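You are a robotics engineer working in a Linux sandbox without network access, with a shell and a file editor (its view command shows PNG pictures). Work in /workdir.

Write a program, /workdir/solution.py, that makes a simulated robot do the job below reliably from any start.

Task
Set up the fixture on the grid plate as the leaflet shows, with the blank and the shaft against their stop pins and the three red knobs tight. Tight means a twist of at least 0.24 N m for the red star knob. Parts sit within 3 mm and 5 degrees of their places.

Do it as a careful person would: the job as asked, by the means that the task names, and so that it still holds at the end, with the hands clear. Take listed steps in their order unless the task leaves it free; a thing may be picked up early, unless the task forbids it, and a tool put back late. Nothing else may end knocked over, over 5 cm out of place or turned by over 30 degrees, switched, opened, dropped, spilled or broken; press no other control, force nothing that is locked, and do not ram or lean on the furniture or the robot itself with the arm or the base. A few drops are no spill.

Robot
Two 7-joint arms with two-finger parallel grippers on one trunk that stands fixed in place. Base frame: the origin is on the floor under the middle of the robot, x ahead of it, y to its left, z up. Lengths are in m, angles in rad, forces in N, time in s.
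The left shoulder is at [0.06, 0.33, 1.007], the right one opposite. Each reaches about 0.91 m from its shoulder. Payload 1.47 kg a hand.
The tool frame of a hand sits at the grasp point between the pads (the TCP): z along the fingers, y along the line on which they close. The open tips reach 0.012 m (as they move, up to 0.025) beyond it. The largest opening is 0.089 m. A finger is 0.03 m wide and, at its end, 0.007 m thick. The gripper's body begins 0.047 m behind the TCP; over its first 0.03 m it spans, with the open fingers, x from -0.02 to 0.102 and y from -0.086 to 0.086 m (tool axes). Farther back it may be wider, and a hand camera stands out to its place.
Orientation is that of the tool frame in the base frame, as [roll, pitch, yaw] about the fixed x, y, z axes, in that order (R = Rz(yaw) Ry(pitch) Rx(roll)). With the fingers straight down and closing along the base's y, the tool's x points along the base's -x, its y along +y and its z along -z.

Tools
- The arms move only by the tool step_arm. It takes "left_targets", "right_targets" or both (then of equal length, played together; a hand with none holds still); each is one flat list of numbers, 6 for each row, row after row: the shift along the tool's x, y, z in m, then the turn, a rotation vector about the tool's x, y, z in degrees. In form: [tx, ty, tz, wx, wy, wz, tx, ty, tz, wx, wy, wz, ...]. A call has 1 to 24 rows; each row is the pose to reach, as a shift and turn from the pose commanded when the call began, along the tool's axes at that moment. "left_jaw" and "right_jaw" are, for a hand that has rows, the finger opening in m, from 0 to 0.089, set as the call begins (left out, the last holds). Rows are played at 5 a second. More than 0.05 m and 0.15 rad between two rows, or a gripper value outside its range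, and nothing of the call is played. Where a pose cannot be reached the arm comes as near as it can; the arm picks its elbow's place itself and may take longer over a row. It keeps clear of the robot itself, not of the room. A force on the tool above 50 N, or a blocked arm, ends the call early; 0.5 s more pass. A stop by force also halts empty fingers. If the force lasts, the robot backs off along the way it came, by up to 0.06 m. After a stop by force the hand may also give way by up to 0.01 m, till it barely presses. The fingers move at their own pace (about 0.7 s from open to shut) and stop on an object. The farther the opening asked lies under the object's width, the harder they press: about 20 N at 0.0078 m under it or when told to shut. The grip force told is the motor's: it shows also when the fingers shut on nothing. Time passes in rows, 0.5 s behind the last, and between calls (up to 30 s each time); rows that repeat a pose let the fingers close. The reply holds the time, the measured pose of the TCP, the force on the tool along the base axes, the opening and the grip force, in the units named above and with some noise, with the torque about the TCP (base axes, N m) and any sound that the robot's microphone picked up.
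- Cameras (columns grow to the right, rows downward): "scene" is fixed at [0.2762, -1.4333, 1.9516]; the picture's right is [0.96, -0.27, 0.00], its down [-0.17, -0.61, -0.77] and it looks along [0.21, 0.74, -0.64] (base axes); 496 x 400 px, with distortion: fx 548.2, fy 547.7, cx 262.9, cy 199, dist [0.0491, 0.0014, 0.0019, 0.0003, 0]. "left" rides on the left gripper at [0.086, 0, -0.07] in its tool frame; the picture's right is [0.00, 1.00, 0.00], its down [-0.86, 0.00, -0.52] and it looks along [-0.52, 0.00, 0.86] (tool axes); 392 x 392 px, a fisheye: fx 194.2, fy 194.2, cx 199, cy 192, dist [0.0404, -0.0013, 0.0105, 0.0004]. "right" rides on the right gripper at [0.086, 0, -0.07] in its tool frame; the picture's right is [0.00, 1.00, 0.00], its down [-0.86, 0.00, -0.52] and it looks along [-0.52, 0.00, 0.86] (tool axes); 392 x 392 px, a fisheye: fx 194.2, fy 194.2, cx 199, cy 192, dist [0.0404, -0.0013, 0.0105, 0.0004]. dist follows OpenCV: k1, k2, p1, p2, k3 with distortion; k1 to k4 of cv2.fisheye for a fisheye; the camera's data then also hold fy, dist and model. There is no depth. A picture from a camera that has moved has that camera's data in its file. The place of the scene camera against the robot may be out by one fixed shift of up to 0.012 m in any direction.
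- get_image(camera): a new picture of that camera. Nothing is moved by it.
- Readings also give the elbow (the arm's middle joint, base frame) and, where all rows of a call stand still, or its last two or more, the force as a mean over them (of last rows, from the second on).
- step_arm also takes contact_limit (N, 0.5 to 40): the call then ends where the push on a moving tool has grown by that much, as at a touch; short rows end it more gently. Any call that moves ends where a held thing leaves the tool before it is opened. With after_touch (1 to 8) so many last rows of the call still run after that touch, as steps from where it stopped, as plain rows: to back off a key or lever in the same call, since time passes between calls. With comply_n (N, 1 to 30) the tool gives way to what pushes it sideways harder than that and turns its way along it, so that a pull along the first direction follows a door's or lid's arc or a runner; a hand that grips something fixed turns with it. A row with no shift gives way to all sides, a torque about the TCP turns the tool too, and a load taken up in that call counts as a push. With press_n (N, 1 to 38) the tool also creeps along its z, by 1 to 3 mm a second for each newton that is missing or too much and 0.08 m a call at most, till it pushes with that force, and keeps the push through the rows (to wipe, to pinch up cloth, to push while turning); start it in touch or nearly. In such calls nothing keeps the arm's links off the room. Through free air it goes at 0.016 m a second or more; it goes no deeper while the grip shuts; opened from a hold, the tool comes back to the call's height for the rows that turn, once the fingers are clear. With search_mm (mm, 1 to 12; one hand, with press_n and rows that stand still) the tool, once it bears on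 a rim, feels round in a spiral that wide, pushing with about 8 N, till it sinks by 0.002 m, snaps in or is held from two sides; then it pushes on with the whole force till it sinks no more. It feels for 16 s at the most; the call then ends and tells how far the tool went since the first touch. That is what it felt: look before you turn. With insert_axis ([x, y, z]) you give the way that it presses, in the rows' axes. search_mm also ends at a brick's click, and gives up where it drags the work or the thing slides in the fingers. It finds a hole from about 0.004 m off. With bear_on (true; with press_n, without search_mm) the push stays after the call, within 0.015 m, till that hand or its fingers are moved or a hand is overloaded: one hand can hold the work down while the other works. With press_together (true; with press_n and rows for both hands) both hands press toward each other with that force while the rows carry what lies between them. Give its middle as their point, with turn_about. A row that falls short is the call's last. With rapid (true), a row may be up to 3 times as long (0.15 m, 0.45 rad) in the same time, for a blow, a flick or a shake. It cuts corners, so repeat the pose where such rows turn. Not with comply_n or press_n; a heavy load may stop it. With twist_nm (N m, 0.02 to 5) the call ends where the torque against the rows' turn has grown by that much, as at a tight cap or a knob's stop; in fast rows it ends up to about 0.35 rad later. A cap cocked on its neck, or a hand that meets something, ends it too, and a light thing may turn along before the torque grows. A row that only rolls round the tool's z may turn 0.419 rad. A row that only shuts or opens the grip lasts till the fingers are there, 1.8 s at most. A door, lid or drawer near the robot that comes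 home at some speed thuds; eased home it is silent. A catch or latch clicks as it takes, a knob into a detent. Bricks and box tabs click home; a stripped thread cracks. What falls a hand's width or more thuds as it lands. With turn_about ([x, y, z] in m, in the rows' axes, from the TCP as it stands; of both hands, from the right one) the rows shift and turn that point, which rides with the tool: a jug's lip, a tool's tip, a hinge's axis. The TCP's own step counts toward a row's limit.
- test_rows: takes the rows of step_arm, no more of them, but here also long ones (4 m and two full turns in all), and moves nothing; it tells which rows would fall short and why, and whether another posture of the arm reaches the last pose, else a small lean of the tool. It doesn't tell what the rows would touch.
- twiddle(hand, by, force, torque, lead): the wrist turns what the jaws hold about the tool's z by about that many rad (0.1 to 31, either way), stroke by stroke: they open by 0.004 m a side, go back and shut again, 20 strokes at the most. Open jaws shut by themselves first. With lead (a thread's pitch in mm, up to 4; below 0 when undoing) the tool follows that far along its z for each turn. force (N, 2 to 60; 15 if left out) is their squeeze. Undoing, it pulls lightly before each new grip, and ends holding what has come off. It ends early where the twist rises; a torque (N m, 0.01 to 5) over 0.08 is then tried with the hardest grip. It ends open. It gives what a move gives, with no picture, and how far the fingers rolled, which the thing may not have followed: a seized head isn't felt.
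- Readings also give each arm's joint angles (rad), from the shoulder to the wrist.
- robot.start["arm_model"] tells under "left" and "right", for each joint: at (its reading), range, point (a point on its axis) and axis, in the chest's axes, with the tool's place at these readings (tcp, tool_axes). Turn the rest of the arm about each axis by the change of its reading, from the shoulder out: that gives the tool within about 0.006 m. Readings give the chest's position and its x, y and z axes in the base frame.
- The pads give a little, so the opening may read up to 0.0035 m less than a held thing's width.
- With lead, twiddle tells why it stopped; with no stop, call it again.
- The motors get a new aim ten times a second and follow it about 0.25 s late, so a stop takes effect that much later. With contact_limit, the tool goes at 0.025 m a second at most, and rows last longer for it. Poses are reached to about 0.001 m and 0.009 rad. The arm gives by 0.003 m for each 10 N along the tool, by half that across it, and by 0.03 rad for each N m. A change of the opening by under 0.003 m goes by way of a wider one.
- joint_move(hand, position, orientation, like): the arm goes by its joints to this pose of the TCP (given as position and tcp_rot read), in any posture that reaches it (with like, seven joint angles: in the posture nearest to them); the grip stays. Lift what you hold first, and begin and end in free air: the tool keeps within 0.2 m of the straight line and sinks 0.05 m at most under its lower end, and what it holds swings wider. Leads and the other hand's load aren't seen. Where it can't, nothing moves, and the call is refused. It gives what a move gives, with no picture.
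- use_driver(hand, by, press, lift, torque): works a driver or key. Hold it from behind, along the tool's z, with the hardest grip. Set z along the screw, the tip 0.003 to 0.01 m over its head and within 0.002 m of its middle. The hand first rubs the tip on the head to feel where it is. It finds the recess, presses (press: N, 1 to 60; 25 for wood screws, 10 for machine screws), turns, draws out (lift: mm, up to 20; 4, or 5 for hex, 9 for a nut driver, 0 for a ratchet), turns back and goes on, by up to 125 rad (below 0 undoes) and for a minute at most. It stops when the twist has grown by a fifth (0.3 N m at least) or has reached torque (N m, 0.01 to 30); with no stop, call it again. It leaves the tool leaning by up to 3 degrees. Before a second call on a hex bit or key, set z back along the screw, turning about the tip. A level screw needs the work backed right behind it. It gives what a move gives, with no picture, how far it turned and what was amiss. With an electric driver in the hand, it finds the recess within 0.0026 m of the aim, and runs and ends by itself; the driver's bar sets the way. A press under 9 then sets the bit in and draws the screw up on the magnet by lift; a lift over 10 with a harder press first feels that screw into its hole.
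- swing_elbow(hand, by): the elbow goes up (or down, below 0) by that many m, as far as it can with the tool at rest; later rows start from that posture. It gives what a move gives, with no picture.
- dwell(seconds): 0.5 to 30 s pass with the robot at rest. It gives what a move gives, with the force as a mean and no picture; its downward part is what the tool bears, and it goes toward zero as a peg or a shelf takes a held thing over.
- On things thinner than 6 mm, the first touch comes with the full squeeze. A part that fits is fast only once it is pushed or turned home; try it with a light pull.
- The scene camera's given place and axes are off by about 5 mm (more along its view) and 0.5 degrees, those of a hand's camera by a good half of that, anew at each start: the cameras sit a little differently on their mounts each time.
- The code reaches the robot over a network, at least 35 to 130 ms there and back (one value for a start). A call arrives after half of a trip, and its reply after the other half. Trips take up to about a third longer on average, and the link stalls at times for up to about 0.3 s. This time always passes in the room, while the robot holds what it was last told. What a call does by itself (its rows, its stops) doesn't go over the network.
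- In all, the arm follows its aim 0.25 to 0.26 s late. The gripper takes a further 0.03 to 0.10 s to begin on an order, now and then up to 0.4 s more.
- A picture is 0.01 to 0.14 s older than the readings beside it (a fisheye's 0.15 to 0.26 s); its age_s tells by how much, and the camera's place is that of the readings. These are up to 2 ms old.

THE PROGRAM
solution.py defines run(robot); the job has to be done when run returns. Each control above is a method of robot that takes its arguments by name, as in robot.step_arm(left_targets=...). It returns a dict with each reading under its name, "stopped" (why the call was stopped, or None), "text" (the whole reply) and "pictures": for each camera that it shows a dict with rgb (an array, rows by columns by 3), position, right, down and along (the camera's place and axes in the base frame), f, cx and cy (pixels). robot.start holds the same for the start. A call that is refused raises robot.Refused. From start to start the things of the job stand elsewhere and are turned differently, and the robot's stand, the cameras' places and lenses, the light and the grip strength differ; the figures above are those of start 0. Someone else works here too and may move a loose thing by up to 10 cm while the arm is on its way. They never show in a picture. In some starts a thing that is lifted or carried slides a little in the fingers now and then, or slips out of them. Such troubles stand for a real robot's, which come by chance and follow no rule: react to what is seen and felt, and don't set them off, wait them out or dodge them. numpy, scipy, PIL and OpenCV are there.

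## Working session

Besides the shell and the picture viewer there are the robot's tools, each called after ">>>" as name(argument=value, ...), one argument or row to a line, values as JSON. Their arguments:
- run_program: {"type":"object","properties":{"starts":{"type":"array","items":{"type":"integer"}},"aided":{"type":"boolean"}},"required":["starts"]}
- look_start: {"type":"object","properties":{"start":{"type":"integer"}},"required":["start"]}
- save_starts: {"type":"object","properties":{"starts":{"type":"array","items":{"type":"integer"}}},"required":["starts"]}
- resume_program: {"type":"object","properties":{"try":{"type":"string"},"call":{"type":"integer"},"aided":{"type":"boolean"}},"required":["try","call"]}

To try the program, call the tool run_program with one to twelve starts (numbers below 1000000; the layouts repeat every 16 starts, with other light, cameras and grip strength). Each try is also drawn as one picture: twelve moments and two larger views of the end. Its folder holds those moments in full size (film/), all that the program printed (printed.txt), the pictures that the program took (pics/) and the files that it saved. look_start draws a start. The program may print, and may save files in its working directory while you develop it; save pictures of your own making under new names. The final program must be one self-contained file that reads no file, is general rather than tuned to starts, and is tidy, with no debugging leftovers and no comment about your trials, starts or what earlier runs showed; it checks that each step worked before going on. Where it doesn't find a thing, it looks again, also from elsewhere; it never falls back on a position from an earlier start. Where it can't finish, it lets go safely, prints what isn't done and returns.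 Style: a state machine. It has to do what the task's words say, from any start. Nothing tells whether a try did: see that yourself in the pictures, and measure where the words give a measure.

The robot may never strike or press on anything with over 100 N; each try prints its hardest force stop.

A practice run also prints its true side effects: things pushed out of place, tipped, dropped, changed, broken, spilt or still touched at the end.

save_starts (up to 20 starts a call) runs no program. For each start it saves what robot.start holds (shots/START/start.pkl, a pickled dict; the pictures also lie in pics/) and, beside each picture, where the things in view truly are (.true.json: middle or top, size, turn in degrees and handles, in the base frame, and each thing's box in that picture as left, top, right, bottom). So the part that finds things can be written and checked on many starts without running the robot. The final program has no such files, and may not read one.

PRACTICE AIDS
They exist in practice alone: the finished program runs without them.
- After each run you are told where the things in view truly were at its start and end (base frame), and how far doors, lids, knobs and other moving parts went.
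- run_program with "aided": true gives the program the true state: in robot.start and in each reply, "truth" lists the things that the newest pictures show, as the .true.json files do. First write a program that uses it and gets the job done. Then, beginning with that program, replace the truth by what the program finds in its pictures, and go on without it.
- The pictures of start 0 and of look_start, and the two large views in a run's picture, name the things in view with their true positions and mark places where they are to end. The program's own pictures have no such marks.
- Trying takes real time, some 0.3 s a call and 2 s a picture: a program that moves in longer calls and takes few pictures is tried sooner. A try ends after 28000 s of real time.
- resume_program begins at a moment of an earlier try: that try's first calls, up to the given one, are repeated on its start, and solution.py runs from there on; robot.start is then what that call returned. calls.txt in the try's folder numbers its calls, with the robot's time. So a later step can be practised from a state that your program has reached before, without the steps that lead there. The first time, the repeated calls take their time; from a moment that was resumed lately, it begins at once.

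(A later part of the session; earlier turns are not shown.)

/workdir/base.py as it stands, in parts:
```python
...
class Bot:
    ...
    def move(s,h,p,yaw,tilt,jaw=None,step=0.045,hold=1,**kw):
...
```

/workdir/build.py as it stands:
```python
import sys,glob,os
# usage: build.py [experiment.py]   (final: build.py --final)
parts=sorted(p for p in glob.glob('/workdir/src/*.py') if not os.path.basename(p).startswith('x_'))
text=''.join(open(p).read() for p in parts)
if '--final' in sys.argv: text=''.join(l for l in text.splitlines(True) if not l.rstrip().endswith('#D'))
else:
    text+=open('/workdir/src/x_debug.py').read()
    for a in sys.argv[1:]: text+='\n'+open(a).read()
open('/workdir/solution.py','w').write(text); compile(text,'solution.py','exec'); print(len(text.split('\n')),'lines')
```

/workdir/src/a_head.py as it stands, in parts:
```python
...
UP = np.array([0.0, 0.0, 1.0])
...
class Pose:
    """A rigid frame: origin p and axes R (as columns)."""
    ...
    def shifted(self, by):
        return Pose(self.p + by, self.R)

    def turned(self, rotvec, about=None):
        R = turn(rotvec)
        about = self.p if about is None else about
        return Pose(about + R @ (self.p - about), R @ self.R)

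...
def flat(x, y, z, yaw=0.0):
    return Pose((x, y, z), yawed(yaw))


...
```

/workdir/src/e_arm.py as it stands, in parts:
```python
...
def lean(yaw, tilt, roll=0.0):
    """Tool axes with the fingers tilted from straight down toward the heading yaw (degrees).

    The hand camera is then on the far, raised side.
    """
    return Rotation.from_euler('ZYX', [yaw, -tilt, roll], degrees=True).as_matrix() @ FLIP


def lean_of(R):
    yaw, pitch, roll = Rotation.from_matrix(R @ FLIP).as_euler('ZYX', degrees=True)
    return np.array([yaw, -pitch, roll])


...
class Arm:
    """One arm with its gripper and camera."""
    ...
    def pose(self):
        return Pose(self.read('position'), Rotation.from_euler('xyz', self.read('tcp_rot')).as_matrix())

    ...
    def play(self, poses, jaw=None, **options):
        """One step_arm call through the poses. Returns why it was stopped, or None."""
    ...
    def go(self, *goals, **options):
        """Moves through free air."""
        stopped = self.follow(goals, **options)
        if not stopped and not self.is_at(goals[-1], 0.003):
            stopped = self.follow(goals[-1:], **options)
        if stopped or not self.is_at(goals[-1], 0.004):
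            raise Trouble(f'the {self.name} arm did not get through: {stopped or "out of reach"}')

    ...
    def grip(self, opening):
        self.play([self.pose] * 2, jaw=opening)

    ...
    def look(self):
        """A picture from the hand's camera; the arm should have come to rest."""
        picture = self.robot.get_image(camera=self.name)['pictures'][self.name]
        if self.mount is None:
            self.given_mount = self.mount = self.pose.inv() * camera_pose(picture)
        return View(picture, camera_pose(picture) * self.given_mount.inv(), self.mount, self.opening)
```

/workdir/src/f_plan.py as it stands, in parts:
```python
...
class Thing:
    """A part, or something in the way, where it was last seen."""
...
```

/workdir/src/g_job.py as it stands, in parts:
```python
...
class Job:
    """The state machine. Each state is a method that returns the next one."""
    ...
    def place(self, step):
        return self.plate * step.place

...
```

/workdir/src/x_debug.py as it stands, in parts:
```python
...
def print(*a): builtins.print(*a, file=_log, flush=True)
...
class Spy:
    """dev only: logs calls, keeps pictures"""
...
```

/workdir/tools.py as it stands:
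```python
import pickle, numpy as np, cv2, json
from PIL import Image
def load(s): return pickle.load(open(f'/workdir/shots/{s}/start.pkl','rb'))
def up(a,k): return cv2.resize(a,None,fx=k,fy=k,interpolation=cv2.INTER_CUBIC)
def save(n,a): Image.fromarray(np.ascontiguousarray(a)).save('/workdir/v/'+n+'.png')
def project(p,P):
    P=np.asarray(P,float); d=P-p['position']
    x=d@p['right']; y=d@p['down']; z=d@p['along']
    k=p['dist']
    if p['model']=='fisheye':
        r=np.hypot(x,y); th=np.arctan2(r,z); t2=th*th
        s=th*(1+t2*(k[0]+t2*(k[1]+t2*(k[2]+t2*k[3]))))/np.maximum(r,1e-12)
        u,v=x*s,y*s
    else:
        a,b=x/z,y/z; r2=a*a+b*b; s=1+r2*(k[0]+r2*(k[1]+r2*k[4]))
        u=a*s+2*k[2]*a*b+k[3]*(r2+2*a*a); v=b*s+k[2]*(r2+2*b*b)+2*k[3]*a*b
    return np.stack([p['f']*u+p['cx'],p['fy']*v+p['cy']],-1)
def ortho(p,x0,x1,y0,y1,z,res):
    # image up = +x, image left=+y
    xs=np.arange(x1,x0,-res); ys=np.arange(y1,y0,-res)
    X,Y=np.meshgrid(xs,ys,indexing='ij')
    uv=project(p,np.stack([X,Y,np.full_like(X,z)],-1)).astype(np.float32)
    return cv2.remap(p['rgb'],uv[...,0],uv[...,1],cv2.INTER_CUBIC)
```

```bash
cd /workdir && cat src/f_plan.py
```

```text
# ---------------------------------------------------------------- choosing grasps

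WRIST_BACK, WRIST_OFFSET = 0.247, 0.076
EASY_REACH, FULL_REACH = 0.600, 0.640
FINGER_HALF_WIDTH = 0.015
JAW_GAP = 0.005
HOVER = 0.050
AMPLE_ROOM = 0.008
FLOORS = (BENCH, PLATE, RACK, CRADLE)
TILTS = (0, 8, 15, 20, 25, 30, 35, 40, 45)

# For each kind: the hand's headings on it, the width between the fingers, and the heights on
# the part for the fingers' lowest corner, best first.
GRIPS = {PAD: ((0,), 0.024, (0.002,)),
         PIN: ((0,), 0.016, (0.006, 0.014)),
         POST: ((0,), 0.018, (0.018, 0.028)),
         VEE: ((0,), 0.076, (0.004, 0.010)),
         BLANK: ((0,), 0.056, (0.008, 0.014)),
         SHAFT: ((0,), 0.030, (-0.009,)),
         STRAP: ((0, 180), 0.024, (0.002,)),
         KNOB: ((0,), 0.035, (0.005,))}


class Thing:
    """A part, or something in the way, where it was last seen."""

    def __init__(self, kind, pose):
        self.kind, self.pose = kind, pose

    def gap(self, points):
        """How far points are from the thing and the space under it (negative inside)."""
        low, high = self.kind.low, self.kind.high
        local = self.pose.inv()(points)
        rounding = 0.0 if self.kind.period else high[0]
        outside = np.abs(local[:, :2] - (low + high)[:2] / 2) - (high - low)[:2] / 2 + rounding
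        beside = np.hypot(*np.maximum(outside, 0).T) + np.minimum(outside.max(1), 0) - rounding
        above = local[:, 2] - high[2]
        return np.hypot(np.maximum(beside, 0), np.maximum(above, 0)) + np.minimum(np.maximum(beside, above), 0)


def grid(x, y, z, spacing):
    """Points that fill a box given by three ranges, any of which may be a single value."""
    axes = [np.linspace(min(r), max(r), int(np.ceil(np.ptp(r) / spacing)) + 1) for r in (x, y, z)]
    return np.stack(np.meshgrid(*axes), -1).reshape(-1, 3)


@functools.lru_cache(maxsize=None)
def hand_points(opening):
    """Points on the gripper's surface, in the tool frame."""
    half, tip, wide = opening / 2, tip_depth(opening), FINGER_HALF_WIDTH
    parts = []
    for back in (0.0, 0.004, *np.arange(0.007, tip + 0.047, 0.004)):
        outer = half + np.interp(back, [0.0069, 0.007, 0.041, 0.045, 0.057, 0.065], [0.007, 0.0125, 0.0125, 0.018, 0.032, 0.042])
        parts += [grid((-wide, wide), (y,), (tip - back,), 0.004) for y in (half, outer)]
        parts += [grid((x,), (half, outer), (tip - back,), 0.004) for x in (-wide, wide)]
    span = max(half + 0.042, 0.060)
    parts += [grid((-0.020, 0.020), (0, span), (-0.047,), 0.005), grid((0.020, 0.102), (0, 0.050), (-0.047,), 0.008),
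              grid((-0.020,), (0, span), (-0.077, -0.047), 0.006), grid((-0.042,), (0, 0.050), (-0.160, -0.077), 0.010)]
    points = np.vstack(parts)
    return np.vstack([points, points * [1, -1, 1]])


def crowding(tool, opening, things):
    """0 where the gripper has ample room, rising to infinity where it would touch one of the things."""
    points = tool(hand_points(round(opening, 3)))
    room = AMPLE_ROOM
    for thing in things:
        near = points[points[:, 2] < thing.pose.p[2] + thing.kind.high[2] + room]
        if len(near) and thing.gap(tool.p[None])[0] < 0.2:
            gap = thing.gap(near).min()
            room = min(room, gap * 5 if thing.kind in FLOORS else gap)
    return np.inf if room < 0.0005 else 4 * (1 - room / AMPLE_ROOM) ** 2


def stretch(arm, tool):
    """The distance from shoulder to wrist that a pose of the tool needs."""
    flange = tool.inv()(arm.shoulder) + [0, 0, WRIST_BACK]
    return np.hypot(flange[2], np.hypot(*flange[:2]) - WRIST_OFFSET)


def bearing(arm, point):
    dx, dy, _ = point - arm.shoulder
    return np.degrees(np.arctan2(dy, dx))


def strain(arm, tool):
    """0 for a pose that the arm takes with ease, rising to infinity for one it cannot take."""
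    length = max(stretch(arm, tool), stretch(arm, tool.shifted(HOVER * UP)))
    swing = abs(lean_of(tool.R)[0] - bearing(arm, tool.p))
    if length > FULL_REACH or swing > 135:
        return np.inf
    return 3 * (max(length - EASY_REACH, 0) / (FULL_REACH - EASY_REACH)) ** 2 + (swing / 120) ** 2


class Grasp:
    """A way to hold a kind: the tool's pose in the part's frame."""

    def __init__(self, kind, heading, tilt, height):
        self.kind, self.tilt, self.width = kind, tilt, GRIPS[kind][1]
        self.open = min(self.width + 2 * JAW_GAP, 0.089)
        self.loose = self.width + JAW_GAP
        setback = max(FINGER_HALF_WIDTH * (1 - tilt / 45), 0.005)
        corner = yawed(heading) @ [-setback, 0, height]
        R = lean(heading, tilt)
        self.tool = Pose(corner - R @ [-FINGER_HALF_WIDTH, 0, tip_depth(self.width)], R)

    def best_stance(self, arm, pose, opening, things):
        """Of the poses that look the same as this one, the best for the hand: (cost, pose)."""
        best = (np.inf, pose)
        for yaw in np.arange(0, 360, self.kind.period or 10):
            stance = pose * flat(0, 0, 0, yaw)
            tool = stance * self.tool
            cost = strain(arm, tool)
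            if cost < best[0]:
                cost += max(crowding(tool, width, things) for width in (self.width, opening))
            if cost < best[0]:
                best = (cost, stance)
        return best


def grasps(kind):
    """All ways to hold a kind, each with a cost for how good a hold it is."""
    headings, _, heights = GRIPS[kind]
    for heading, tilt, (rank, height) in itertools.product(headings, TILTS, enumerate(heights)):
        yield 0.4 * rank + 0.5 * (tilt / 45) ** 2, Grasp(kind, heading, tilt, height)


def within_reach(arm, tool):
    """The pose, drawn back toward the shoulder as far as the arm needs."""
    back = unit((arm.shoulder - tool.p) * [1, 1, 0])
    while stretch(arm, tool) > FULL_REACH - 0.012:
        tool = tool.shifted(0.004 * back)
    return tool


class Move:
    """A plan to bring a thing to a place: the arm, the grasp, and the part's pose at both ends."""

    def __init__(self, arm, grasp, thing, start, end):
        self.arm, self.grasp, self.thing, self.start, self.end = arm, grasp, thing, start, end


def plan_move(arms, sources, place, around_source, around_place):
    """The best way to bring one of the things to the place: (cost, Move or None)."""
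    best = (np.inf, None)
    for arm, (cost, grasp) in itertools.product(arms, grasps(sources[0].kind)):
        if cost >= best[0]:
            continue
        place_cost, end = grasp.best_stance(arm, place, grasp.loose, around_place)
        for thing in sources:
            if cost + place_cost < best[0]:
                pick_cost, start = grasp.best_stance(arm, thing.pose, grasp.open, [t for t in around_source if t is not thing])
                if cost + place_cost + pick_cost < best[0]:
                    best = (cost + place_cost + pick_cost, Move(arm, grasp, thing, start, end))
    return best
```

```bash
cd /workdir && cat src/g_job.py src/x_debug.py e5.py r0.py r1.py
```

```text
# ---------------------------------------------------------------- the job

class Step:
    """One line of the leaflet: a kind of part and its place in the plate's frame."""

    def __init__(self, kind, place):
        self.kind, self.place, self.thing = kind, place, None


SHAFT_LEVEL = 0.0332
SHAFT_OFFSET = 0.0055
STEPS = ([(PAD, Pose(hole(ij))) for ij in PAD_HOLES] + [(PIN, Pose(hole(ij))) for ij in PIN_HOLES]
         + [(POST, Pose(hole(ij))) for ij in POST_HOLES] + [(VEE, Pose(hole((i, -1)))) for i in (1, -1)]
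         + [(SHAFT, flat(0.012, -PITCH, SHAFT_LEVEL)), (BLANK, flat(0.002, 0.084, PAD.high[2]))]
         + [(STRAP, flat(*hole(ij, CLAMP_LEVEL), yaw)) for ij, yaw in zip(STUDS, (180, 90, 0))]
         + [(KNOB, Pose(hole(ij, CLAMP_LEVEL + STRAP.high[2]))) for ij in STUDS])
CRUISE = 0.165

# Where the hands look from: offset from the plate's middle, heading and tilt.
PLATE_LOOKS = {'right': [((-0.04, -0.02, 0.16), 20, 30), ((-0.06, 0.0, 0.14), -40, 10),
                         ((-0.06, -0.02, 0.14), 80, 10), ((-0.02, -0.02, 0.14), 20, 45)],
               'left': [((-0.04, 0.05, 0.16), -25, 30), ((-0.07, 0.07, 0.14), 30, 15),
                        ((-0.07, 0.07, 0.14), -85, 15), ((-0.02, 0.05, 0.14), -25, 45)]}
BENCH_LOOKS = {'right': [((-0.20, -0.26, 0.15), 0, 28), ((-0.18, -0.40, 0.15), 0, 28),
                         ((0.02, -0.36, 0.15), -10, 30), ((0.0, -0.24, 0.15), 10, 30)],
               'left': [((-0.08, 0.34, 0.16), 0, 28), ((-0.16, 0.30, 0.13), 0, 30)]}


class Job:
    """The state machine. Each state is a method that returns the next one."""

    def __init__(self, robot):
        self.robot = robot
        self.arms = {name: Arm(robot, name) for name in ('right', 'left')}
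        self.steps = [Step(*step) for step in STEPS]
        self.stock, self.furniture = [], []
        self.plate = self.bench = self.rack = self.step = self.move = self.held = None
        self.busy = None

    def run(self):
        state = self.unfold
        while state:
            print('==', state.__name__, self.step and self.step.kind.name)  #D
            self.robot.tag = f'{state.__name__} {self.step and self.step.kind.name}'  #D
            try:
                state = state()
            except Trouble as trouble:
                print('TROUBLE', trouble)
                state = None

    # ---- getting about

    def travel(self, arm, goal, **options):
        """Takes a hand to the goal by way of a height that clears everything, the other hand parked."""
        if self.busy not in (None, arm):
            self.travel(self.busy, self.busy.home)
        self.busy = arm
        level = self.plate.p[2] + CRUISE
        tops = [within_reach(arm, pose.shifted((level - pose.p[2]) * UP)) for pose in (arm.pose, goal) if pose.p[2] < level - 0.03]
        arm.go(*tops, goal, rest=3, **options)

    def look_from(self, arm, offset, heading, tilt):
        self.travel(arm, Pose(self.plate.p + offset, lean(heading, tilt)), jaw=0.089)
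        return arm.look()

    def things(self):
        return self.furniture + self.stock + [step.thing for step in self.steps if step.thing]

    def place(self, step):
        return self.plate * step.place

    # ---- states

    def unfold(self):
        for arm in self.arms.values():
            arm.unfold(arm.home)
        return self.find_plate

    def find_plate(self):
        self.plate = spot_plate(View(self.robot.start['pictures']['scene']))
        views = {name: [self.look_from(arm, *look) for look in PLATE_LOOKS[name]] for name, arm in self.arms.items()}
        self.plate, mounts, misfit = calibrate(views, spot_plate(views['right'][0]), {n: a.mount for n, a in self.arms.items()})
        print('plate', self.plate.p, self.plate.yaw, misfit)  #D
        for name, mount in mounts.items():
            self.arms[name].mount = mount
        self.bench = self.plate.p[2] - PLATE_THICKNESS
        self.furniture = [Thing(BENCH, flat(*self.plate.p[:2], self.bench)), Thing(PLATE, self.plate.shifted(-PLATE_THICKNESS * UP))]
        self.furniture += [Thing(PLATE_CLAMP, self.plate * flat(0, side * 0.160, -PLATE_THICKNESS)) for side in (-1, 1)]
        self.furniture += [Thing(STUD, self.plate * Pose(hole(ij))) for ij in STUDS]
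        return self.choose

    def choose(self):
        self.step = next((step for step in self.steps if not step.thing), None)
        if self.step is None:
            return self.finish
        if not any(thing.kind is self.step.kind for thing in self.stock):
            return self.search_rack if self.step.kind.pegs else self.search_bench
        return self.plan

    def search_rack(self):
        views = [self.look_from(self.arms['left'], *look) for look in BENCH_LOOKS['left']]
        rack = hunt(RACK, flat(0, 0, self.bench), views, (0.45, 0.05), (0.90, 0.55), count=1)[0][0]
        rack, support = fit(RACK, rack, views)
        self.rack = flat(*rack.p, wrap(rack.yaw, 180))
        self.furniture.append(Thing(RACK, self.rack))
        self.stock += [Thing(kind, self.rack * flat(*xy, RACK_THICKNESS)) for kind, xy in RACK_SLOTS]
        return self.choose

    def search_bench(self):
        views = [self.look_from(self.arms['right'], *look) for look in BENCH_LOOKS['right']]
        found = []
        for kind, level in ((BLANK, 0), (SHAFT, 0.023), (KNOB, 0), (STRAP, 0)):
            wanted = sum(step.kind is kind and not step.thing for step in self.steps)
            for pose, score in hunt(kind, flat(0, 0, self.bench + level), views, (0.48, -0.70), (1.0, self.plate.p[1] - 0.14), wanted):
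                pose, support = fit(kind, pose, views, SLIDE_AND_TURN if kind.period else SLIDE)
                print('found', kind.name, pose.p, pose.yaw, score, support)  #D
                found.append(Thing(kind, pose))
        self.stock = [thing for thing in self.stock if thing.kind.pegs] + found
        return self.choose

    def plan(self):
        kind, place = self.step.kind, self.place(self.step)
        if kind is SHAFT:
            place = place.shifted(self.plate.R @ [-0.004, SHAFT_OFFSET, SHAFT_OFFSET])
        sources = [thing for thing in self.stock if thing.kind is kind]
        cost, self.move = plan_move(self.arms.values(), sources, place, self.things(), self.things())
        self.relay = False
        if cost > 4.0:
            for other in self.steps:
                if other.kind is kind and other is not self.step and not other.thing and kind.pegs:
                    first, move = plan_move(self.arms.values(), sources, self.place(other), self.things(), self.things())
                    second, _ = plan_move(self.arms.values(), [Thing(kind, self.place(other))], place, self.things(), self.things())
                    if first + second + 1.5 < cost:
                        cost, self.move, self.relay = first + second + 1.5, move, True
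        if self.move is None:
            raise Trouble(f'no way to bring a {kind.name} to its place')
        m = self.move  #D
        print('plan', cost, m.arm.name, m.grasp.tilt, m.start.p, m.start.yaw, m.end.p, m.end.yaw, self.relay)  #D
        return self.approach

    def approach(self):
        move, arm, kind = self.move, self.move.arm, self.step.kind
        self.travel(arm, (move.start * move.grasp.tool).shifted(HOVER * UP), jaw=min(move.grasp.open + 0.02, 0.089))
        pose, support = fit(kind, move.start, [arm.look()], SLIDE_AND_TURN if kind.period else SLIDE, floor=move.start.p[2] if kind.pegs else None)
        print('refit', (pose.p - move.start.p) * 1000, pose.yaw - move.start.yaw, support)  #D
        if support < 0.4:
            raise Trouble('not there')
        if not kind.pegs:
            move.start = pose
        return self.pick

    def pick(self):
        move, arm = self.move, self.move.arm
        tool = move.start * move.grasp.tool
        arm.go(tool.shifted(0.035 * UP), jaw=move.grasp.open)
        if arm.follow([tool], step=0.01, contact_limit=5):
            raise Trouble('the fingers met something on the way down')
        arm.trim(tool)
        arm.grip(0)
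        print('width', arm.opening, (arm.pose.p - tool.p) * 1000)  #D
        if abs(arm.opening - move.grasp.width) > 0.004:
            raise Trouble('not gripped')
        self.held = arm.pose.inv() * move.start
        self.held = (move.grasp.tool.inv()).shifted((self.held.p - move.grasp.tool.inv().p) * [1, 0, 1])
        self.stock.remove(move.thing)
        arm.go(arm.pose.shifted(0.02 * UP), step=0.008, rest=0)
        return self.carry

    def carry(self):
        move, arm, kind = self.move, self.move.arm, self.step.kind
        self.travel(arm, (move.end * self.held.inv()).shifted((0.045 if kind in (BLANK, SHAFT) else 0.03) * UP))
        view = arm.look()
        pose = view.tool * self.held
        ahead, across = unit(view.tool.R[:, 0] * [1, 1, 0]), view.tool.R[:, 1]
        for freedoms in ([[*ahead, 0, 0, 0]], [[*ahead, 0, 0, 0], [*UP, 0, 0, 0], [0, 0, 0, *across]]):  #D
            seen, support = fit(kind, pose, [view], np.array(freedoms))  #D
            print('in hand', np.round([(seen.p - pose.p) @ ahead * 1000, (seen.p - pose.p)[2] * 1000, seen.tilt, support], 2), arm.opening)  #D
        if abs(arm.opening - move.grasp.width) > 0.004:
            raise Trouble('lost')
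        return {BLANK: self.lay_blank, SHAFT: self.lay_shaft, STRAP: self.slip_on, KNOB: self.screw_on}.get(kind, self.insert)

    def sink(self, tool, entry):
        """Lowers the held part into or over its mate, which it meets `entry` above the tool's last pose."""
        arm = self.move.arm
        above = tool.shifted((entry + 0.002) * UP)
        arm.go(above)
        arm.trim(above)
        arm.feel(-(entry + 0.004) * UP, 7)
        print('sink', (arm.pose.p - tool.p) * 1000)  #D
        if arm.pose.p[2] - tool.p[2] > 0.003:
            arm.search(10, 4)
            print('searched', (arm.pose.p - tool.p) * 1000)  #D
        if arm.pose.p[2] - tool.p[2] > 0.003:
            raise Trouble('not in')

    def insert(self):
        self.sink(self.move.end * self.held.inv(), PEG_LENGTH)
        return self.release

    def slip_on(self):
        self.sink(self.move.end * self.held.inv(), STUD_HEIGHT - CLAMP_LEVEL)
        return self.release

    def lay_blank(self):
        arm, tool = self.move.arm, self.move.end * self.held.inv()
        x, y, _ = self.plate.R.T
        above = tool.shifted(0.002 * UP - 0.0015 * x - 0.003 * y)
        arm.go(above.shifted(0.025 * UP))
        arm.trim(above.shifted(0.025 * UP))
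        print('down', arm.feel(-0.025 * UP, 5), (arm.pose.p - tool.p) * 1000)  #D
        print('y', arm.feel(0.006 * y, 4, 0.001), (arm.pose.p - tool.p) * 1000)  #D
        print('x', arm.feel(0.005 * x, 4, 0.001), (arm.pose.p - tool.p) * 1000)  #D
        print('z', arm.feel(-0.006 * UP, 8, 0.001), (arm.pose.p - tool.p) * 1000)  #D
        return self.release

    def lay_shaft(self):
        arm, tool = self.move.arm, self.move.end * self.held.inv()
        arm.trim(tool.shifted(0.045 * UP))
        print('down', arm.feel(-0.048 * UP, 4), (arm.pose.p - tool.p) * 1000)  #D
        arm.grip(0.034)
        arm.go(arm.pose.shifted(0.06 * UP), step=0.005)
        arm.look()
        R = lean(self.plate.yaw, 25)
        end = self.place(self.step)([-0.070, 0, 0])
        touch = Pose(end - R @ [FINGER_HALF_WIDTH, 0, tip_depth(0)], R)
        start = touch.shifted(-0.012 * self.plate.R[:, 0])
        arm.go(start.shifted(0.06 * UP), jaw=0)
        print('behind', arm.feel(-0.06 * UP, 4, 0.01))  #D
        print('push', arm.feel(0.018 * self.plate.R[:, 0], 8, 0.001), (arm.pose.p - touch.p) * 1000)  #D
        arm.go(start, start.shifted(0.06 * UP))
        return self.check

    def screw_on(self):
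        arm, tool = self.move.arm, self.move.end * self.held.inv()
        above = tool.shifted(0.011 * UP)
        arm.go(above)
        arm.trim(above)
        print('down', arm.feel(-0.012 * UP, 4, 0.001), (arm.pose.p - tool.p) * 1000)  #D
        return None

    def release(self):
        arm = self.move.arm
        arm.grip(self.move.grasp.loose)
        arm.go(arm.pose.shifted(HOVER * UP), step=0.02, rest=3)
        return self.check

    def check(self):
        kind, place = self.step.kind, self.move.end if self.relay else self.place(self.step)
        pose, support = fit(kind, place, [self.move.arm.look()], SLIDE_AND_TURN if kind.period else SLIDE, floor=self.plate.p[2])
        print('placed', (pose.p - place.p) * 1000, pose.yaw - place.yaw, support)  #D
        if self.relay:
            self.stock.append(Thing(kind, place))
        else:
            self.step.thing = Thing(kind, place)
        return self.choose

    def finish(self):
        self.travel(self.busy, self.busy.home)


def run(robot):
    Job(robot).run()


import pickle, builtins
_log = open('log.txt', 'w')
def print(*a): builtins.print(*a, file=_log, flush=True)
np.set_printoptions(precision=4, suppress=True, linewidth=200)
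class Spy:
    """dev only: logs calls, keeps pictures"""
    def __init__(s, robot):
        s.r = robot; s.start = robot.start; s.Refused = robot.Refused; s.last = robot.start; s.n = 0; s.f = open('pics.pkl', 'wb'); s.np = 0; s.h = 'right'; s.tag = ''; s.truth = robot.start.get('truth')
    def __getattr__(s, name):
        fn = getattr(s.r, name)
        def call(**kw):
            r = fn(**kw); s.n += 1
            if name == 'get_image':
                h = kw['camera']; p = dict(r['pictures'][h]); p.update(cam=h, tag=s.tag, n=s.n, truth=r.get('truth'), state={k: v for k, v in s.last.items() if k not in ('pictures', 'text', 'truth', 'arm_model')})
                s.truth = r.get('truth'); pickle.dump(p, s.f); s.f.flush(); print(f'  #{s.n} pic {s.np} {h}'); s.np += 1
                return r
            s.last = r
            h = kw.get('hand') or ('left' if 'left_targets' in kw else 'right' if 'right_targets' in kw else s.h); s.h = h
            if h + '_position' not in r: print(f'  #{s.n}', name, r['text']); return r
            R = Rotation.from_euler('xyz', r[h + '_tcp_rot']).as_matrix()
            opt = {k: (np.round(v, 4).tolist() if not isinstance(v, str) else v) for k, v in kw.items() if not k.endswith('targets') and k not in ('hand', 'like', 'position', 'orientation')}
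            extra = [l for l in r['text'].split('\n') if not l.startswith(('t:', 'left_', 'right_', 'chest', 'left joints', 'right joints')) and l != r['stopped']]
            print(f"  #{s.n} {r['t']} {name[:4]} {h[0]} n{len(kw.get(h + '_targets', [])) // 6} {r[h + '_position']} {np.round(lean_of(R), 1).tolist()} F{r[h + '_wrist_force']} T{r[h + '_ft_torque']} o{r[h + '_opening']} g{r[h + '_grasp_force']} q4={r[h + '_joint angles'][3]}", opt or '', (r['stopped'] or '').replace('stopped in row','STOP').replace('the force on the tool changed by as much as was asked; the commanded pose now lies on the row\'s line, as far along as the tool got','touch').replace(' (right hand)','').replace(' (left hand)',''), extra or '')
            return r
        return call
_run = run
def run(robot):
    try: _run(Spy(robot))
    except Exception:
        import traceback; print(traceback.format_exc()); builtins.print(traceback.format_exc()[-600:])
def run(robot):
    robot=Spy(robot)
    r=robot.dwell(seconds=0.5)
    robot.start=dict(r); robot.start['arm_model']={h:{'point':[[0.06,s*0.33,0]]} for h,s in (('left',1),('right',-1))}
    a=Arm(robot,'right'); axis=np.array([0.7799,0.0097,0.83]); base=a.pose
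    def arc(to,z,step=8,**kw):
        y0=lean_of(a.pose.R)[0]; n=int(np.ceil(abs(to-y0)/step))
        rows=[base.turned(np.radians(y0+(to-y0)*(k+1)/n)*UP,axis).shifted(z*UP) for k in range(n)]
        st=a.play(rows+rows[-1:]*2,**kw)
        tq=a.torque+np.cross(a.pose.p-axis,a.force)
        if a.opening<0.04: print('arc to',round(lean_of(a.pose.R)[0],1),'z',a.pose.p[2],'twist',round(tq[2],3),'F',a.force,a.opening,st)
        return st
    z=-0.002
    arc(-20,z)
    for k in range(32):
        a.grip(0.047); arc(70,z); a.grip(0); z-=0.0003
        st=arc(-20,z,twist_nm=0.15)
        if st: break
    a.look()
    for k in range(4):
        a.wait(1); tq=a.torque+np.cross(a.pose.p-axis,a.force); print('dwell',tq,a.force)
        a.grip(0.047); arc(50,z); a.grip(0)
        for j in range(6):
            arc(lean_of(a.pose.R)[0]-4,z,step=2)
            if (a.torque+np.cross(a.pose.p-axis,a.force))[2]>0.3+0.1*k: break
        a.look()
    a.grip(0.047); a.go(a.pose.shifted(0.05*UP)); a.look()
SKIP=12
def run(robot):
    robot=Spy(robot)
    try:
        r=robot.dwell(seconds=0.5)
        robot.start=dict(r); robot.start['arm_model']={h:{'point':[[0.06,s*0.33,0]]} for h,s in (('left',1),('right',-1))}
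        robot.start['pictures']=robot.get_image(camera='scene')['pictures']
        globals()['spot_plate']=lambda v: flat(0.72,-0.08,0.762)
        job=Job(robot); orig=job.find_plate
        def find_plate():
            nxt=orig()
            for st in job.steps[:SKIP]: st.thing=Thing(st.kind,job.place(st))
            return nxt
        job.find_plate=find_plate
        job.run()
    except Exception:
        import traceback; print(traceback.format_exc()); builtins.print(traceback.format_exc()[-600:])
```

```bash
cd /workdir && ls runs && ls runs/015_start0 && tail -5 runs/015_start0/calls.txt && grep -E "^arc|^dwell" runs/015_start0/log.txt | tail -40 | cut -c1-150; grep -n "^  #" runs/015_start0/log.txt | tail -14 | cut -c1-230; cat lg; cat sheet.py; nproc
```

```text
002_start5
003_start0
004_start0
005_start4
006_start4
007_start11
007_start13
007_start24
007_start42
007_start60
007_start7
008_start0
009_start0
010_start0
011_start0
012_start0
013_start0
014_start0
015_start0
calls.txt
film
film.png
log.txt
pics
pics.pkl
printed.txt
solution.py
575 1046.4 s get_image
576 1048.8 s step_arm
577 1050.2 s step_arm
578 1051.3 s step_arm
579 1051.3 s get_image
arc to -19.6 z 0.8583 twist -0.042 F [-2.6 -0.2  0.3] 0.0346 None
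arc to -19.6 z 0.8578 twist 0.004 F [-0.1  1.1 -0.5] 0.0348 None
arc to -19.6 z 0.8583 twist 0.005 F [1.1 0.4 2.3] 0.0349 None
arc to -20.1 z 0.8571 twist -0.068 F [-0.1  1.4 -1.6] 0.0348 None
arc to -19.6 z 0.857 twist 0.049 F [ 0.6 -0.1 -0.1] 0.0345 None
arc to -19.8 z 0.8568 twist -0.041 F [ 0.  -1.4  0.8] 0.035 None
arc to -20.0 z 0.857 twist -0.108 F [0.7 0.9 2.4] 0.035 None
arc to -20.3 z 0.8567 twist 0.042 F [-3.8 -0.5 -0.5] 0.035 None
arc to -19.9 z 0.8558 twist 0.032 F [3.8 1.8 0.2] 0.0348 None
arc to -19.5 z 0.8561 twist -0.031 F [ 3.4  0.5 -0.1] 0.0352 None
arc to -19.2 z 0.8545 twist 0.089 F [3.6 0.3 1.1] 0.0347 None
arc to 42.2 z 0.8555 twist -0.183 F [ 0.6  1.1 -0.5] 0.0348 stopped in row 5 (right hand): the torque grew by the amount asked; the commanded pose is 
dwell [ 0.0019 -0.0206 -0.1204] [-1.2  1.1  0. ]
arc to 46.6 z 0.8552 twist 0.1 F [-1.5  0.6  0.2] 0.0351 None
arc to 43.1 z 0.8553 twist 0.199 F [ 0.5 -1.5 -0.7] 0.0346 None
arc to 39.5 z 0.8553 twist 0.148 F [ 3.2  0.8 -0.1] 0.0346 None
arc to 35.7 z 0.8548 twist 0.194 F [5.6 4.7 0.4] 0.0346 None
arc to 31.8 z 0.8547 twist 0.135 F [ 4.2  3.2 -0.9] 0.0355 None
arc to 27.7 z 0.8549 twist 0.197 F [-0.4  2.1 -0.1] 0.0355 None
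dwell [-0.0535  0.0824  0.1702] [6.  4.5 0.5]
arc to 46.5 z 0.8544 twist 0.076 F [-1.1 -0.2 -0.3] 0.036 None
arc to 43.0 z 0.8544 twist -0.001 F [ 2.7  0.4 -4.1] 0.0356 None
arc to 39.1 z 0.8547 twist -0.014 F [ 3.7 -0.1 -5.4] 0.0352 None
arc to 35.2 z 0.8549 twist 0.121 F [-0.8 -2.5 -3.4] 0.0348 None
arc to 31.9 z 0.8551 twist 0.174 F [ 0.  -2.5 -3.9] 0.0348 None
arc to 28.0 z 0.8553 twist 0.169 F [-2.1 -2.9 -3.1] 0.035 None
dwell [-0.0821 -0.0031  0.1633] [ 2.7 -1.2 -6.4]
arc to 46.1 z 0.8564 twist 0.147 F [1.6 0.1 0.7] 0.0357 None
arc to 42.5 z 0.8562 twist 0.132 F [ 2.  -0.7  3.8] 0.0357 None
arc to 38.5 z 0.8556 twist 0.035 F [-0.8 -1.6  5. ] 0.0357 None
arc to 34.5 z 0.8552 twist 0.119 F [ 0.1 -1.5  3.5] 0.0351 None
arc to 31.4 z 0.8549 twist 0.203 F [-2.  -1.4  5.2] 0.0347 None
arc to 27.5 z 0.8546 twist 0.244 F [-0.7  0.7  3.5] 0.0352 None
dwell [ 0.0483 -0.1005  0.1333] [-1.8 -1.3  5.9]
arc to 46.3 z 0.8533 twist 0.034 F [ 9.7  3.9 -5.7] 0.036 None
arc to 42.3 z 0.8534 twist 0.019 F [ 9.3  4.4 -7.4] 0.036 None
arc to 39.0 z 0.8535 twist 0.144 F [-0.4 -2.7 -8.9] 0.0355 None
arc to 35.0 z 0.8545 twist 0.01 F [ -0.6  -3.7 -11.3] 0.0354 None
arc to 30.9 z 0.8555 twist -0.042 F [ -1.4  -3.9 -10.1] 0.035 None
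arc to 27.5 z 0.8561 twist 0.202 F [-4.  -5.7 -8.6] 0.035 None
186:  #138 1034.3 step r n2 [0.7746, 0.0071, 0.8546] [27.5, 35.5, -0.3] F[0.4, 0.4, -0.8] T[0.02, 0.03, -0.01] o0.0472 g0.0 q4=1.281 {'right_jaw': 0.047}  
187:  #139 1035.8 step r n5 [0.7748, 0.0053, 0.8523] [49.7, 35.2, 0.4] F[-0.4, 0.5, 0.7] T[0.0, 0.01, -0.04] o0.0472 g0.0 q4=1.182   
188:  #140 1037.5 step r n2 [0.7754, 0.0049, 0.8534] [49.8, 35.3, 0.3] F[3.9, 0.2, 1.7] T[0.01, 0.09, 0.04] o0.0355 g19.6 q4=1.183 {'right_jaw': 0.0}  
189:  #141 1039.6 step r n4 [0.7755, 0.0055, 0.8533] [46.3, 35.0, -0.0] F[9.7, 3.9, -5.7] T[0.08, -0.09, 0.01] o0.036 g19.4 q4=1.206   
191:  #142 1041.0 step r n4 [0.7747, 0.0052, 0.8534] [42.3, 35.2, -0.3] F[9.3, 4.4, -7.4] T[0.04, -0.1, 0.0] o0.036 g19.8 q4=1.241   
193:  #143 1042.3 step r n4 [0.7739, 0.0051, 0.8535] [39.0, 35.0, -0.2] F[-0.4, -2.7, -8.9] T[-0.08, 0.03, 0.13] o0.0355 g19.8 q4=1.258   
195:  #144 1043.7 step r n4 [0.7739, 0.0059, 0.8545] [35.0, 35.2, 0.1] F[-0.6, -3.7, -11.3] T[-0.06, 0.09, -0.01] o0.0354 g18.8 q4=1.272   
197:  #145 1045.0 step r n4 [0.7743, 0.0066, 0.8555] [30.9, 35.5, 0.2] F[-1.4, -3.9, -10.1] T[-0.09, 0.04, -0.06] o0.035 g18.4 q4=1.283   
199:  #146 1046.4 step r n4 [0.7742, 0.0072, 0.8561] [27.5, 35.4, -0.2] F[-4.0, -5.7, -8.6] T[0.02, 0.14, 0.18] o0.035 g18.5 q4=1.283   
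201:  #147 pic 4 right
202:  #148 1048.8 step r n2 [0.7739, 0.0078, 0.8552] [27.0, 35.4, -0.2] F[0.3, -0.4, -0.6] T[0.0, 0.02, -0.01] o0.0473 g0.1 q4=1.283 {'right_jaw': 0.047}  
203:  #149 1050.2 step r n4 [0.7748, 0.0078, 0.91] [27.2, 35.7, -0.3] F[0.7, -0.3, -0.5] T[0.0, -0.03, 0.02] o0.0473 g0.0 q4=1.265   
204:  #150 1051.3 step r n3 [0.7741, 0.0079, 0.9048] [26.9, 35.4, 0.1] F[1.5, 0.4, 0.4] T[-0.03, -0.03, 0.01] o0.0473 g0.1 q4=1.265   
205:  #151 pic 5 right
#!/bin/bash
grep -v '^  #' /workdir/runs/$1*/log.txt | grep -v '^== \(choose\|appro\|pick\|carry\|insert\|release\|check\)' | cut -c1-200
import sys
from dev import *
run=sys.argv[1]; P=pics(run)
if len(sys.argv)==2: print([(i,p['tag']) for i,p in enumerate(P)]); sys.exit()
crop=sys.argv[2]; idx=[int(a) for a in sys.argv[3:]]
f={'full':lambda a:a,'mid':lambda a:up(a[70:300,85:315],2),'near':lambda a:up(a[130:290,120:280],3)}[crop]
ims=[f(gam(P[i]['rgb'],0.65)).copy() for i in idx]
for im,i in zip(ims,idx): cv2.putText(im,f"{i} {P[i]['tag']}",(4,14),0,0.5,(255,255,0),1)
n=min(4,len(ims))
while len(ims)%n: ims.append(ims[0]*0)
save('a',np.vstack([np.hstack(ims[k:k+n]) for k in range(0,len(ims),n)]))
2
```

```bash
cd /workdir && cat runs/015_start0/printed.txt | cut -c1-600 | head -30; grep -n "torque grew" runs/015_start0/log.txt | cut -c1-500; sed -n 150,185p runs/015_start0/log.txt | cut -c1-200; cat dev.py
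```

```text
127:  #102 989.5 step r n14 [0.775, 0.0055, 0.8555] [42.2, 35.4, -0.1] F[0.6, 1.1, -0.5] T[-0.02, 0.06, -0.18] o0.0348 g20.1 q4=1.234 {'twist_nm': 0.15} STOP 5: the torque grew by the amount asked; the commanded pose is now the measured one 
128:arc to 42.2 z 0.8555 twist -0.183 F [ 0.6  1.1 -0.5] 0.0348 stopped in row 5 (right hand): the torque grew by the amount asked; the commanded pose is now the measured one
  #116 1005.5 step r n2 [0.7736, 0.0057, 0.8559] [27.5, 35.0, 0.2] F[0.2, -0.4, 0.3] T[-0.03, -0.02, -0.01] o0.0466 g0.1 q4=1.278 {'right_jaw': 0.047}  
  #117 1007.0 step r n5 [0.775, 0.0055, 0.8551] [50.3, 35.1, -0.2] F[0.1, 0.0, 0.4] T[0.0, -0.03, 0.01] o0.0466 g0.0 q4=1.18   
  #118 1008.2 step r n2 [0.7755, 0.0049, 0.8543] [50.3, 35.0, -0.2] F[-3.9, -2.8, 1.1] T[-0.02, -0.02, 0.01] o0.036 g19.7 q4=1.175 {'right_jaw': 0.0}  
  #119 1009.7 step r n4 [0.7757, 0.0055, 0.8544] [46.5, 35.5, -0.2] F[-1.1, -0.2, -0.3] T[-0.05, -0.08, 0.08] o0.036 g19.8 q4=1.21   
arc to 46.5 z 0.8544 twist 0.076 F [-1.1 -0.2 -0.3] 0.036 None
  #120 1011.0 step r n4 [0.7749, 0.0055, 0.8544] [43.0, 35.3, -0.3] F[2.7, 0.4, -4.1] T[-0.02, -0.02, -0.01] o0.0356 g20.1 q4=1.232   
arc to 43.0 z 0.8544 twist -0.001 F [ 2.7  0.4 -4.1] 0.0356 None
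  #121 1012.4 step r n4 [0.7743, 0.0055, 0.8547] [39.1, 35.1, 0.2] F[3.7, -0.1, -5.4] T[-0.05, 0.04, -0.03] o0.0352 g19.6 q4=1.248   
arc to 39.1 z 0.8547 twist -0.014 F [ 3.7 -0.1 -5.4] 0.0352 None
  #122 1013.8 step r n4 [0.7744, 0.0062, 0.8549] [35.2, 35.1, -0.1] F[-0.8, -2.5, -3.4] T[0.01, 0.04, 0.11] o0.0348 g19.4 q4=1.26   
arc to 35.2 z 0.8549 twist 0.121 F [-0.8 -2.5 -3.4] 0.0348 None
  #123 1015.1 step r n4 [0.7742, 0.0066, 0.8551] [31.9, 35.6, -0.3] F[0.0, -2.5, -3.9] T[0.05, -0.03, 0.16] o0.0348 g20.0 q4=1.279   
arc to 31.9 z 0.8551 twist 0.174 F [ 0.  -2.5 -3.9] 0.0348 None
  #124 1016.5 step r n4 [0.7749, 0.007, 0.8553] [28.0, 35.3, 0.3] F[-2.1, -2.9, -3.1] T[0.07, 0.02, 0.16] o0.035 g20.0 q4=1.274   
arc to 28.0 z 0.8553 twist 0.169 F [-2.1 -2.9 -3.1] 0.035 None
  #125 pic 2 right
  #126 1018.1 dwel r n0 [0.7749, 0.007, 0.8555] [27.9, 35.3, 0.4] F[2.7, -1.2, -6.4] T[-0.13, -0.04, 0.15] o0.035 g19.9 q4=1.274 {'seconds': 1}  
dwell [-0.0821 -0.0031  0.1633] [ 2.7 -1.2 -6.4]
  #127 1019.7 step r n2 [0.7749, 0.0071, 0.856] [28.1, 35.3, 0.3] F[-1.1, -0.2, -0.1] T[0.0, -0.01, -0.02] o0.0464 g0.2 q4=1.271 {'right_jaw': 0.047}  
  #128 1021.4 step r n5 [0.7751, 0.0049, 0.8566] [50.0, 35.2, -0.4] F[-0.8, 0.3, 1.3] T[-0.01, -0.02, 0.01] o0.0464 g0.0 q4=1.189   
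  #129 1022.6 step r n2 [0.7753, 0.0044, 0.8564] [50.1, 35.2, -0.4] F[-0.4, -0.1, 0.1] T[0.0, 0.02, -0.01] o0.0357 g20.1 q4=1.189 {'right_jaw': 0.0}  
  #130 1023.9 step r n4 [0.7755, 0.0052, 0.8564] [46.1, 35.5, -0.0] F[1.6, 0.1, 0.7] T[0.05, -0.03, 0.14] o0.0357 g19.7 q4=1.213   
arc to 46.1 z 0.8564 twist 0.147 F [1.6 0.1 0.7] 0.0357 None
  #131 1025.3 step r n4 [0.7749, 0.0053, 0.8562] [42.5, 35.4, -0.1] F[2.0, -0.7, 3.8] T[0.07, -0.01, 0.12] o0.0357 g20.0 q4=1.237   
arc to 42.5 z 0.8562 twist 0.132 F [ 2.  -0.7  3.8] 0.0357 None
  #132 1026.6 step r n4 [0.7748, 0.0059, 0.8556] [38.5, 35.2, -0.1] F[-0.8, -1.6, 5.0] T[0.04, 0.06, 0.03] o0.0357 g19.7 q4=1.251   
arc to 38.5 z 0.8556 twist 0.035 F [-0.8 -1.6  5. ] 0.0357 None
  #133 1028.0 step r n4 [0.7739, 0.0058, 0.8552] [34.5, 35.4, 0.2] F[0.1, -1.5, 3.5] T[-0.01, -0.04, 0.11] o0.0351 g19.6 q4=1.272   
arc to 34.5 z 0.8552 twist 0.119 F [ 0.1 -1.5  3.5] 0.0351 None
  #134 1029.3 step r n4 [0.7741, 0.0069, 0.8549] [31.4, 35.1, -0.4] F[-2.0, -1.4, 5.2] T[-0.03, -0.01, 0.2] o0.0347 g20.0 q4=1.269   
arc to 31.4 z 0.8549 twist 0.203 F [-2.  -1.4  5.2] 0.0347 None
  #135 1030.7 step r n4 [0.7741, 0.0074, 0.8546] [27.5, 35.5, -0.3] F[-0.7, 0.7, 3.5] T[-0.14, -0.03, 0.25] o0.0352 g19.8 q4=1.279   
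arc to 27.5 z 0.8546 twist 0.244 F [-0.7  0.7  3.5] 0.0352 None
  #136 pic 3 right
  #137 1032.3 dwel r n0 [0.7742, 0.0074, 0.8545] [27.4, 35.5, -0.3] F[-1.8, -1.3, 5.9] T[0.03, -0.09, 0.13] o0.0352 g20.3 q4=1.279 {'seconds': 1}  
dwell [ 0.0483 -0.1005  0.1333] [-1.8 -1.3  5.9]
import pickle,sys,numpy as np,cv2,json
from tools import up,save,load
def src(*names):
    g={}
    for n in names: exec(compile(open(f'/workdir/src/{n}.py').read(),n,'exec'),g)
    return g
def gam(a,g=0.7): return (255*(np.clip(a,0,255)/255.)**g).astype(np.uint8)
def setup(g,run,start):
    Pose=g['Pose']; from scipy.spatial.transform import Rotation as Rot
    P=pickle.load(open(f'/workdir/runs/{run}/pics.pkl','rb'))
    d=load(start%16); nom={}
    for h in ('left','right'):
        T=Pose(d[h+'_position'],Rot.from_euler('xyz',d[h+'_tcp_rot']).as_matrix())
        nom[h]=T.inv()*g['camera_pose'](d['pictures'][h])
    def view(i,m=nom):
        p=P[i];h=p['cam']
        return g['View'](p,g['camera_pose'](p)*nom[h].inv(),m[h],p['state'][h+'_opening'])
    return P,nom,view
def pics(run):
    import glob
    f=open(glob.glob(f'/workdir/runs/{run}*/pics.pkl')[0],'rb'); P=[]
    while True:
        try: P.append(pickle.load(f))
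        except EOFError: return P
def setup2(g,run,start):
    Pose=g['Pose']; from scipy.spatial.transform import Rotation as Rot
    P=pics(run); nom={}
    for h in ('left','right'):
        M=[Pose(p['state'][h+'_position'],Rot.from_euler('xyz',p['state'][h+'_tcp_rot']).as_matrix()).inv()*g['camera_pose'](p) for p in P if p['cam']==h][:1]
        if M: nom[h]=M[0]
    def view(i,m=nom):
        p=P[i];h=p['cam']
        return g['View'](p,g['camera_pose'](p)*nom[h].inv(),m[h],p['state'][h+'_opening'])
    return P,nom,view

def truth0(s):
    seen={}
    for c in ('scene','left','right'):
        for t in json.load(open(f'/workdir/shots/{s%16}/pics/000_{c}.true.json'))['things']: seen[(t['name'],tuple(t['centre']))]=t
    return list(seen.values())
def draw(view,items,k=3,g=0.7):
    im=up(gam(view.rgb*100,g),k).copy()
    for kind,pose in items:
        p,_=kind.shape.outline(pose,view.camera.p)
        for u,v in (view.project(p)+0.5)*k-0.5: cv2.circle(im,(int(round(u)),int(round(v))),0 if k<4 else 1,(0,255,0),-1)
    return im
```

```bash
cd /workdir && cat > e6.py <<'EOF'
def run(robot):
    robot=Spy(robot)
    try:
        r=robot.dwell(seconds=0.5)
        robot.start=dict(r); robot.start['arm_model']={h:{'point':[[0.06,s*0.33,0]]} for h,s in (('left',1),('right',-1))}
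        a=Arm(robot,'right'); axis=np.array([0.7799,0.0097,0.83])
        base=Pose([0.7735,0.0097,0.8545],lean(0,35))
        at=lambda y: base.turned(np.radians(y)*UP,axis)
        a.go(at(50).shifted(0.05*UP),at(50),step=0.02)
        def arc(to,step=8,**kw):
            y0=lean_of(a.pose.R)[0]; n=int(np.ceil(abs(to-y0)/step))
            rows=[at(y0+(to-y0)*(k+1)/n) for k in range(n)]
            st=a.play(rows+rows[-1:]*2,**kw)
            tq=a.torque+np.cross(a.pose.p-axis,a.force)
            if a.opening<0.04: print('arc',step,kw,'to',round(lean_of(a.pose.R)[0],1),'twist',round(tq[2],3),'F',a.force,a.opening,st and st[:20])
            return st
        a.look()
        for step,tw in ((2,0.2),(2,0.25),(2,0.3),(8,0.25),(8,0.3),(8,0.35),(2,0.35),(8,0.4),(8,0.5),(20,0.5)):
            a.grip(0); arc(10 if step<10 else -10,step,twist_nm=tw,**({'rapid':True} if step>10 else {}))
            a.grip(0.047); arc(50); a.look()
        a.go(a.pose.shifted(0.12*UP))
        robot.start['pictures']=robot.get_image(camera='scene')['pictures']
        robot.start.update({k:v for k,v in a.reading.items() if k!='pictures' and k!='arm_model'})
        globals()['spot_plate']=lambda v: flat(0.72,-0.08,0.762)
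        globals()['TILTS']=(0,)
        job=Job(robot); orig=job.find_plate
        def find_plate():
            nxt=orig()
            for st in job.steps[:18]: st.thing=Thing(st.kind,job.place(st))
            return nxt
        job.find_plate=find_plate
        def screw_on():
            Job.screw_on(job); arm=job.move.arm
            for k in range(4):
                arm.reading=robot.twiddle(hand=arm.name,by=31,force=10,torque=0.35,lead=1.25)
                print('twiddle',arm.reading['text'][-500:]); arm.look()
                if arm.reading['stopped']: break
            b=arm.pose
            for step,tw in ((2,0.25),(2,0.3),(2,0.35),(8,0.4),(8,0.5)):
                arm.grip(0)
                st=arm.play([b.turned(-np.radians(y)*UP) for y in list(range(step,41,step))+[40,40]],twist_nm=tw)
                print('vert',step,tw,lean_of(arm.pose.R)-lean_of(b.R),arm.torque,st and st[:20])
                arm.grip(0.047); arm.go(b); arm.look()
            arm.go(arm.pose.shifted(0.1*UP))
        job.screw_on=screw_on
        job.run()
    except Exception:
        import traceback; print(traceback.format_exc()); builtins.print(traceback.format_exc()[-600:])
EOF
python3 build.py e6.py
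```

```text
1162 lines
```

>>> resume_program(
  try="015_start0",
  call=579,
)

```text
start 0: the program ran to its end; ended at 1123 s after 50 calls; force stops 0; side effects: star knob1 is still touched; picture: runs/016_start0/film.png
truly, at the start (base frame, m): red-banded rest pad middle [0.566, 0.334, 0.76], turned -94.0 degrees; red-banded rest pad middle [0.563, 0.283, 0.76], turned -94.0 degrees; red-banded rest pad middle [0.559, 0.232, 0.76], turned -94.0 degrees; blue-banded stop pin middle [0.556, 0.181, 0.768], turned -94.0 degrees; blue-banded stop pin middle [0.553, 0.13, 0.768], turned -94.0 degrees; blue-banded stop pin middle [0.624, 0.33, 0.768], turned -94.0 degrees; blue-banded stop pin middle [0.621, 0.279, 0.768], turned -94.0 degrees; yellow-banded heel post middle [0.617, 0.228, 0.778], turned -94.0 degrees; yellow-banded heel post middle [0.614, 0.177, 0.778], turned -94.0 degrees; yellow-banded heel post middle [0.611, 0.126, 0.778], turned -94.0 degrees; black vee block middle [0.681, 0.284, 0.768], turned -94.0 degrees; black vee block middle [0.673, 0.164, 0.768], turned -94.0 degrees; square aluminium blank middle [0.86, -0.346, 0.758], turned -105.0 degrees; turned aluminium shaft middle [0.815, -0.484, 0.763], turned -65.0 degrees; steel strap clamp middle [0.59, -0.328, 0.746], turned -96.0 degrees; steel strap clamp middle [0.558, -0.233, 0.746], turned -72.0 degrees
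truly, at the end (base frame, m): red-banded rest pad middle [0.72, -0.02, 0.762], turned -110.0 degrees; blue-banded stop pin middle [0.811, -0.11, 0.771], turned -123.0 degrees; blue-banded stop pin middle [0.781, -0.02, 0.77], turned -74.0 degrees; blue-banded stop pin middle [0.69, 0.04, 0.77], turned -163.0 degrees; blue-banded stop pin middle [0.75, 0.04, 0.77], turned -124.0 degrees; yellow-banded heel post middle [0.63, 0.01, 0.78], turned -100.0 degrees; yellow-banded heel post middle [0.81, 0.01, 0.78], turned -78.0 degrees; yellow-banded heel post middle [0.72, -0.17, 0.78], turned -49.0 degrees; black vee block middle [0.75, -0.11, 0.77], turned -90.0 degrees; black vee block middle [0.69, -0.11, 0.77], turned -90.0 degrees; square aluminium blank middle [0.723, 0.004, 0.792], turned -90.0 degrees; turned aluminium shaft middle [0.734, -0.11, 0.795], turned -90.0 degrees; steel strap clamp middle [0.72, -0.143, 0.816], turned -90.0 degrees; steel strap clamp middle [0.781, 0.009, 0.816], turned 0.0 degrees; steel strap clamp middle [0.659, 0.011, 0.816], turned -176.0 degrees; red star knob middle [0.591, -0.436, 0.751], turned -82.0 degrees
nc(a, 'round', decimals=decimals, out=out)
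    return _wrapit(obj, method, *args, **kwds)
    result = getattr(arr, method)(*args, **kwds)
numpy._core._exceptions._UFuncOutputCastingError: Cannot cast ufunc 'multiply' output from dtype('float64') to dtype('bool') with casting rule 'same_kind'
```

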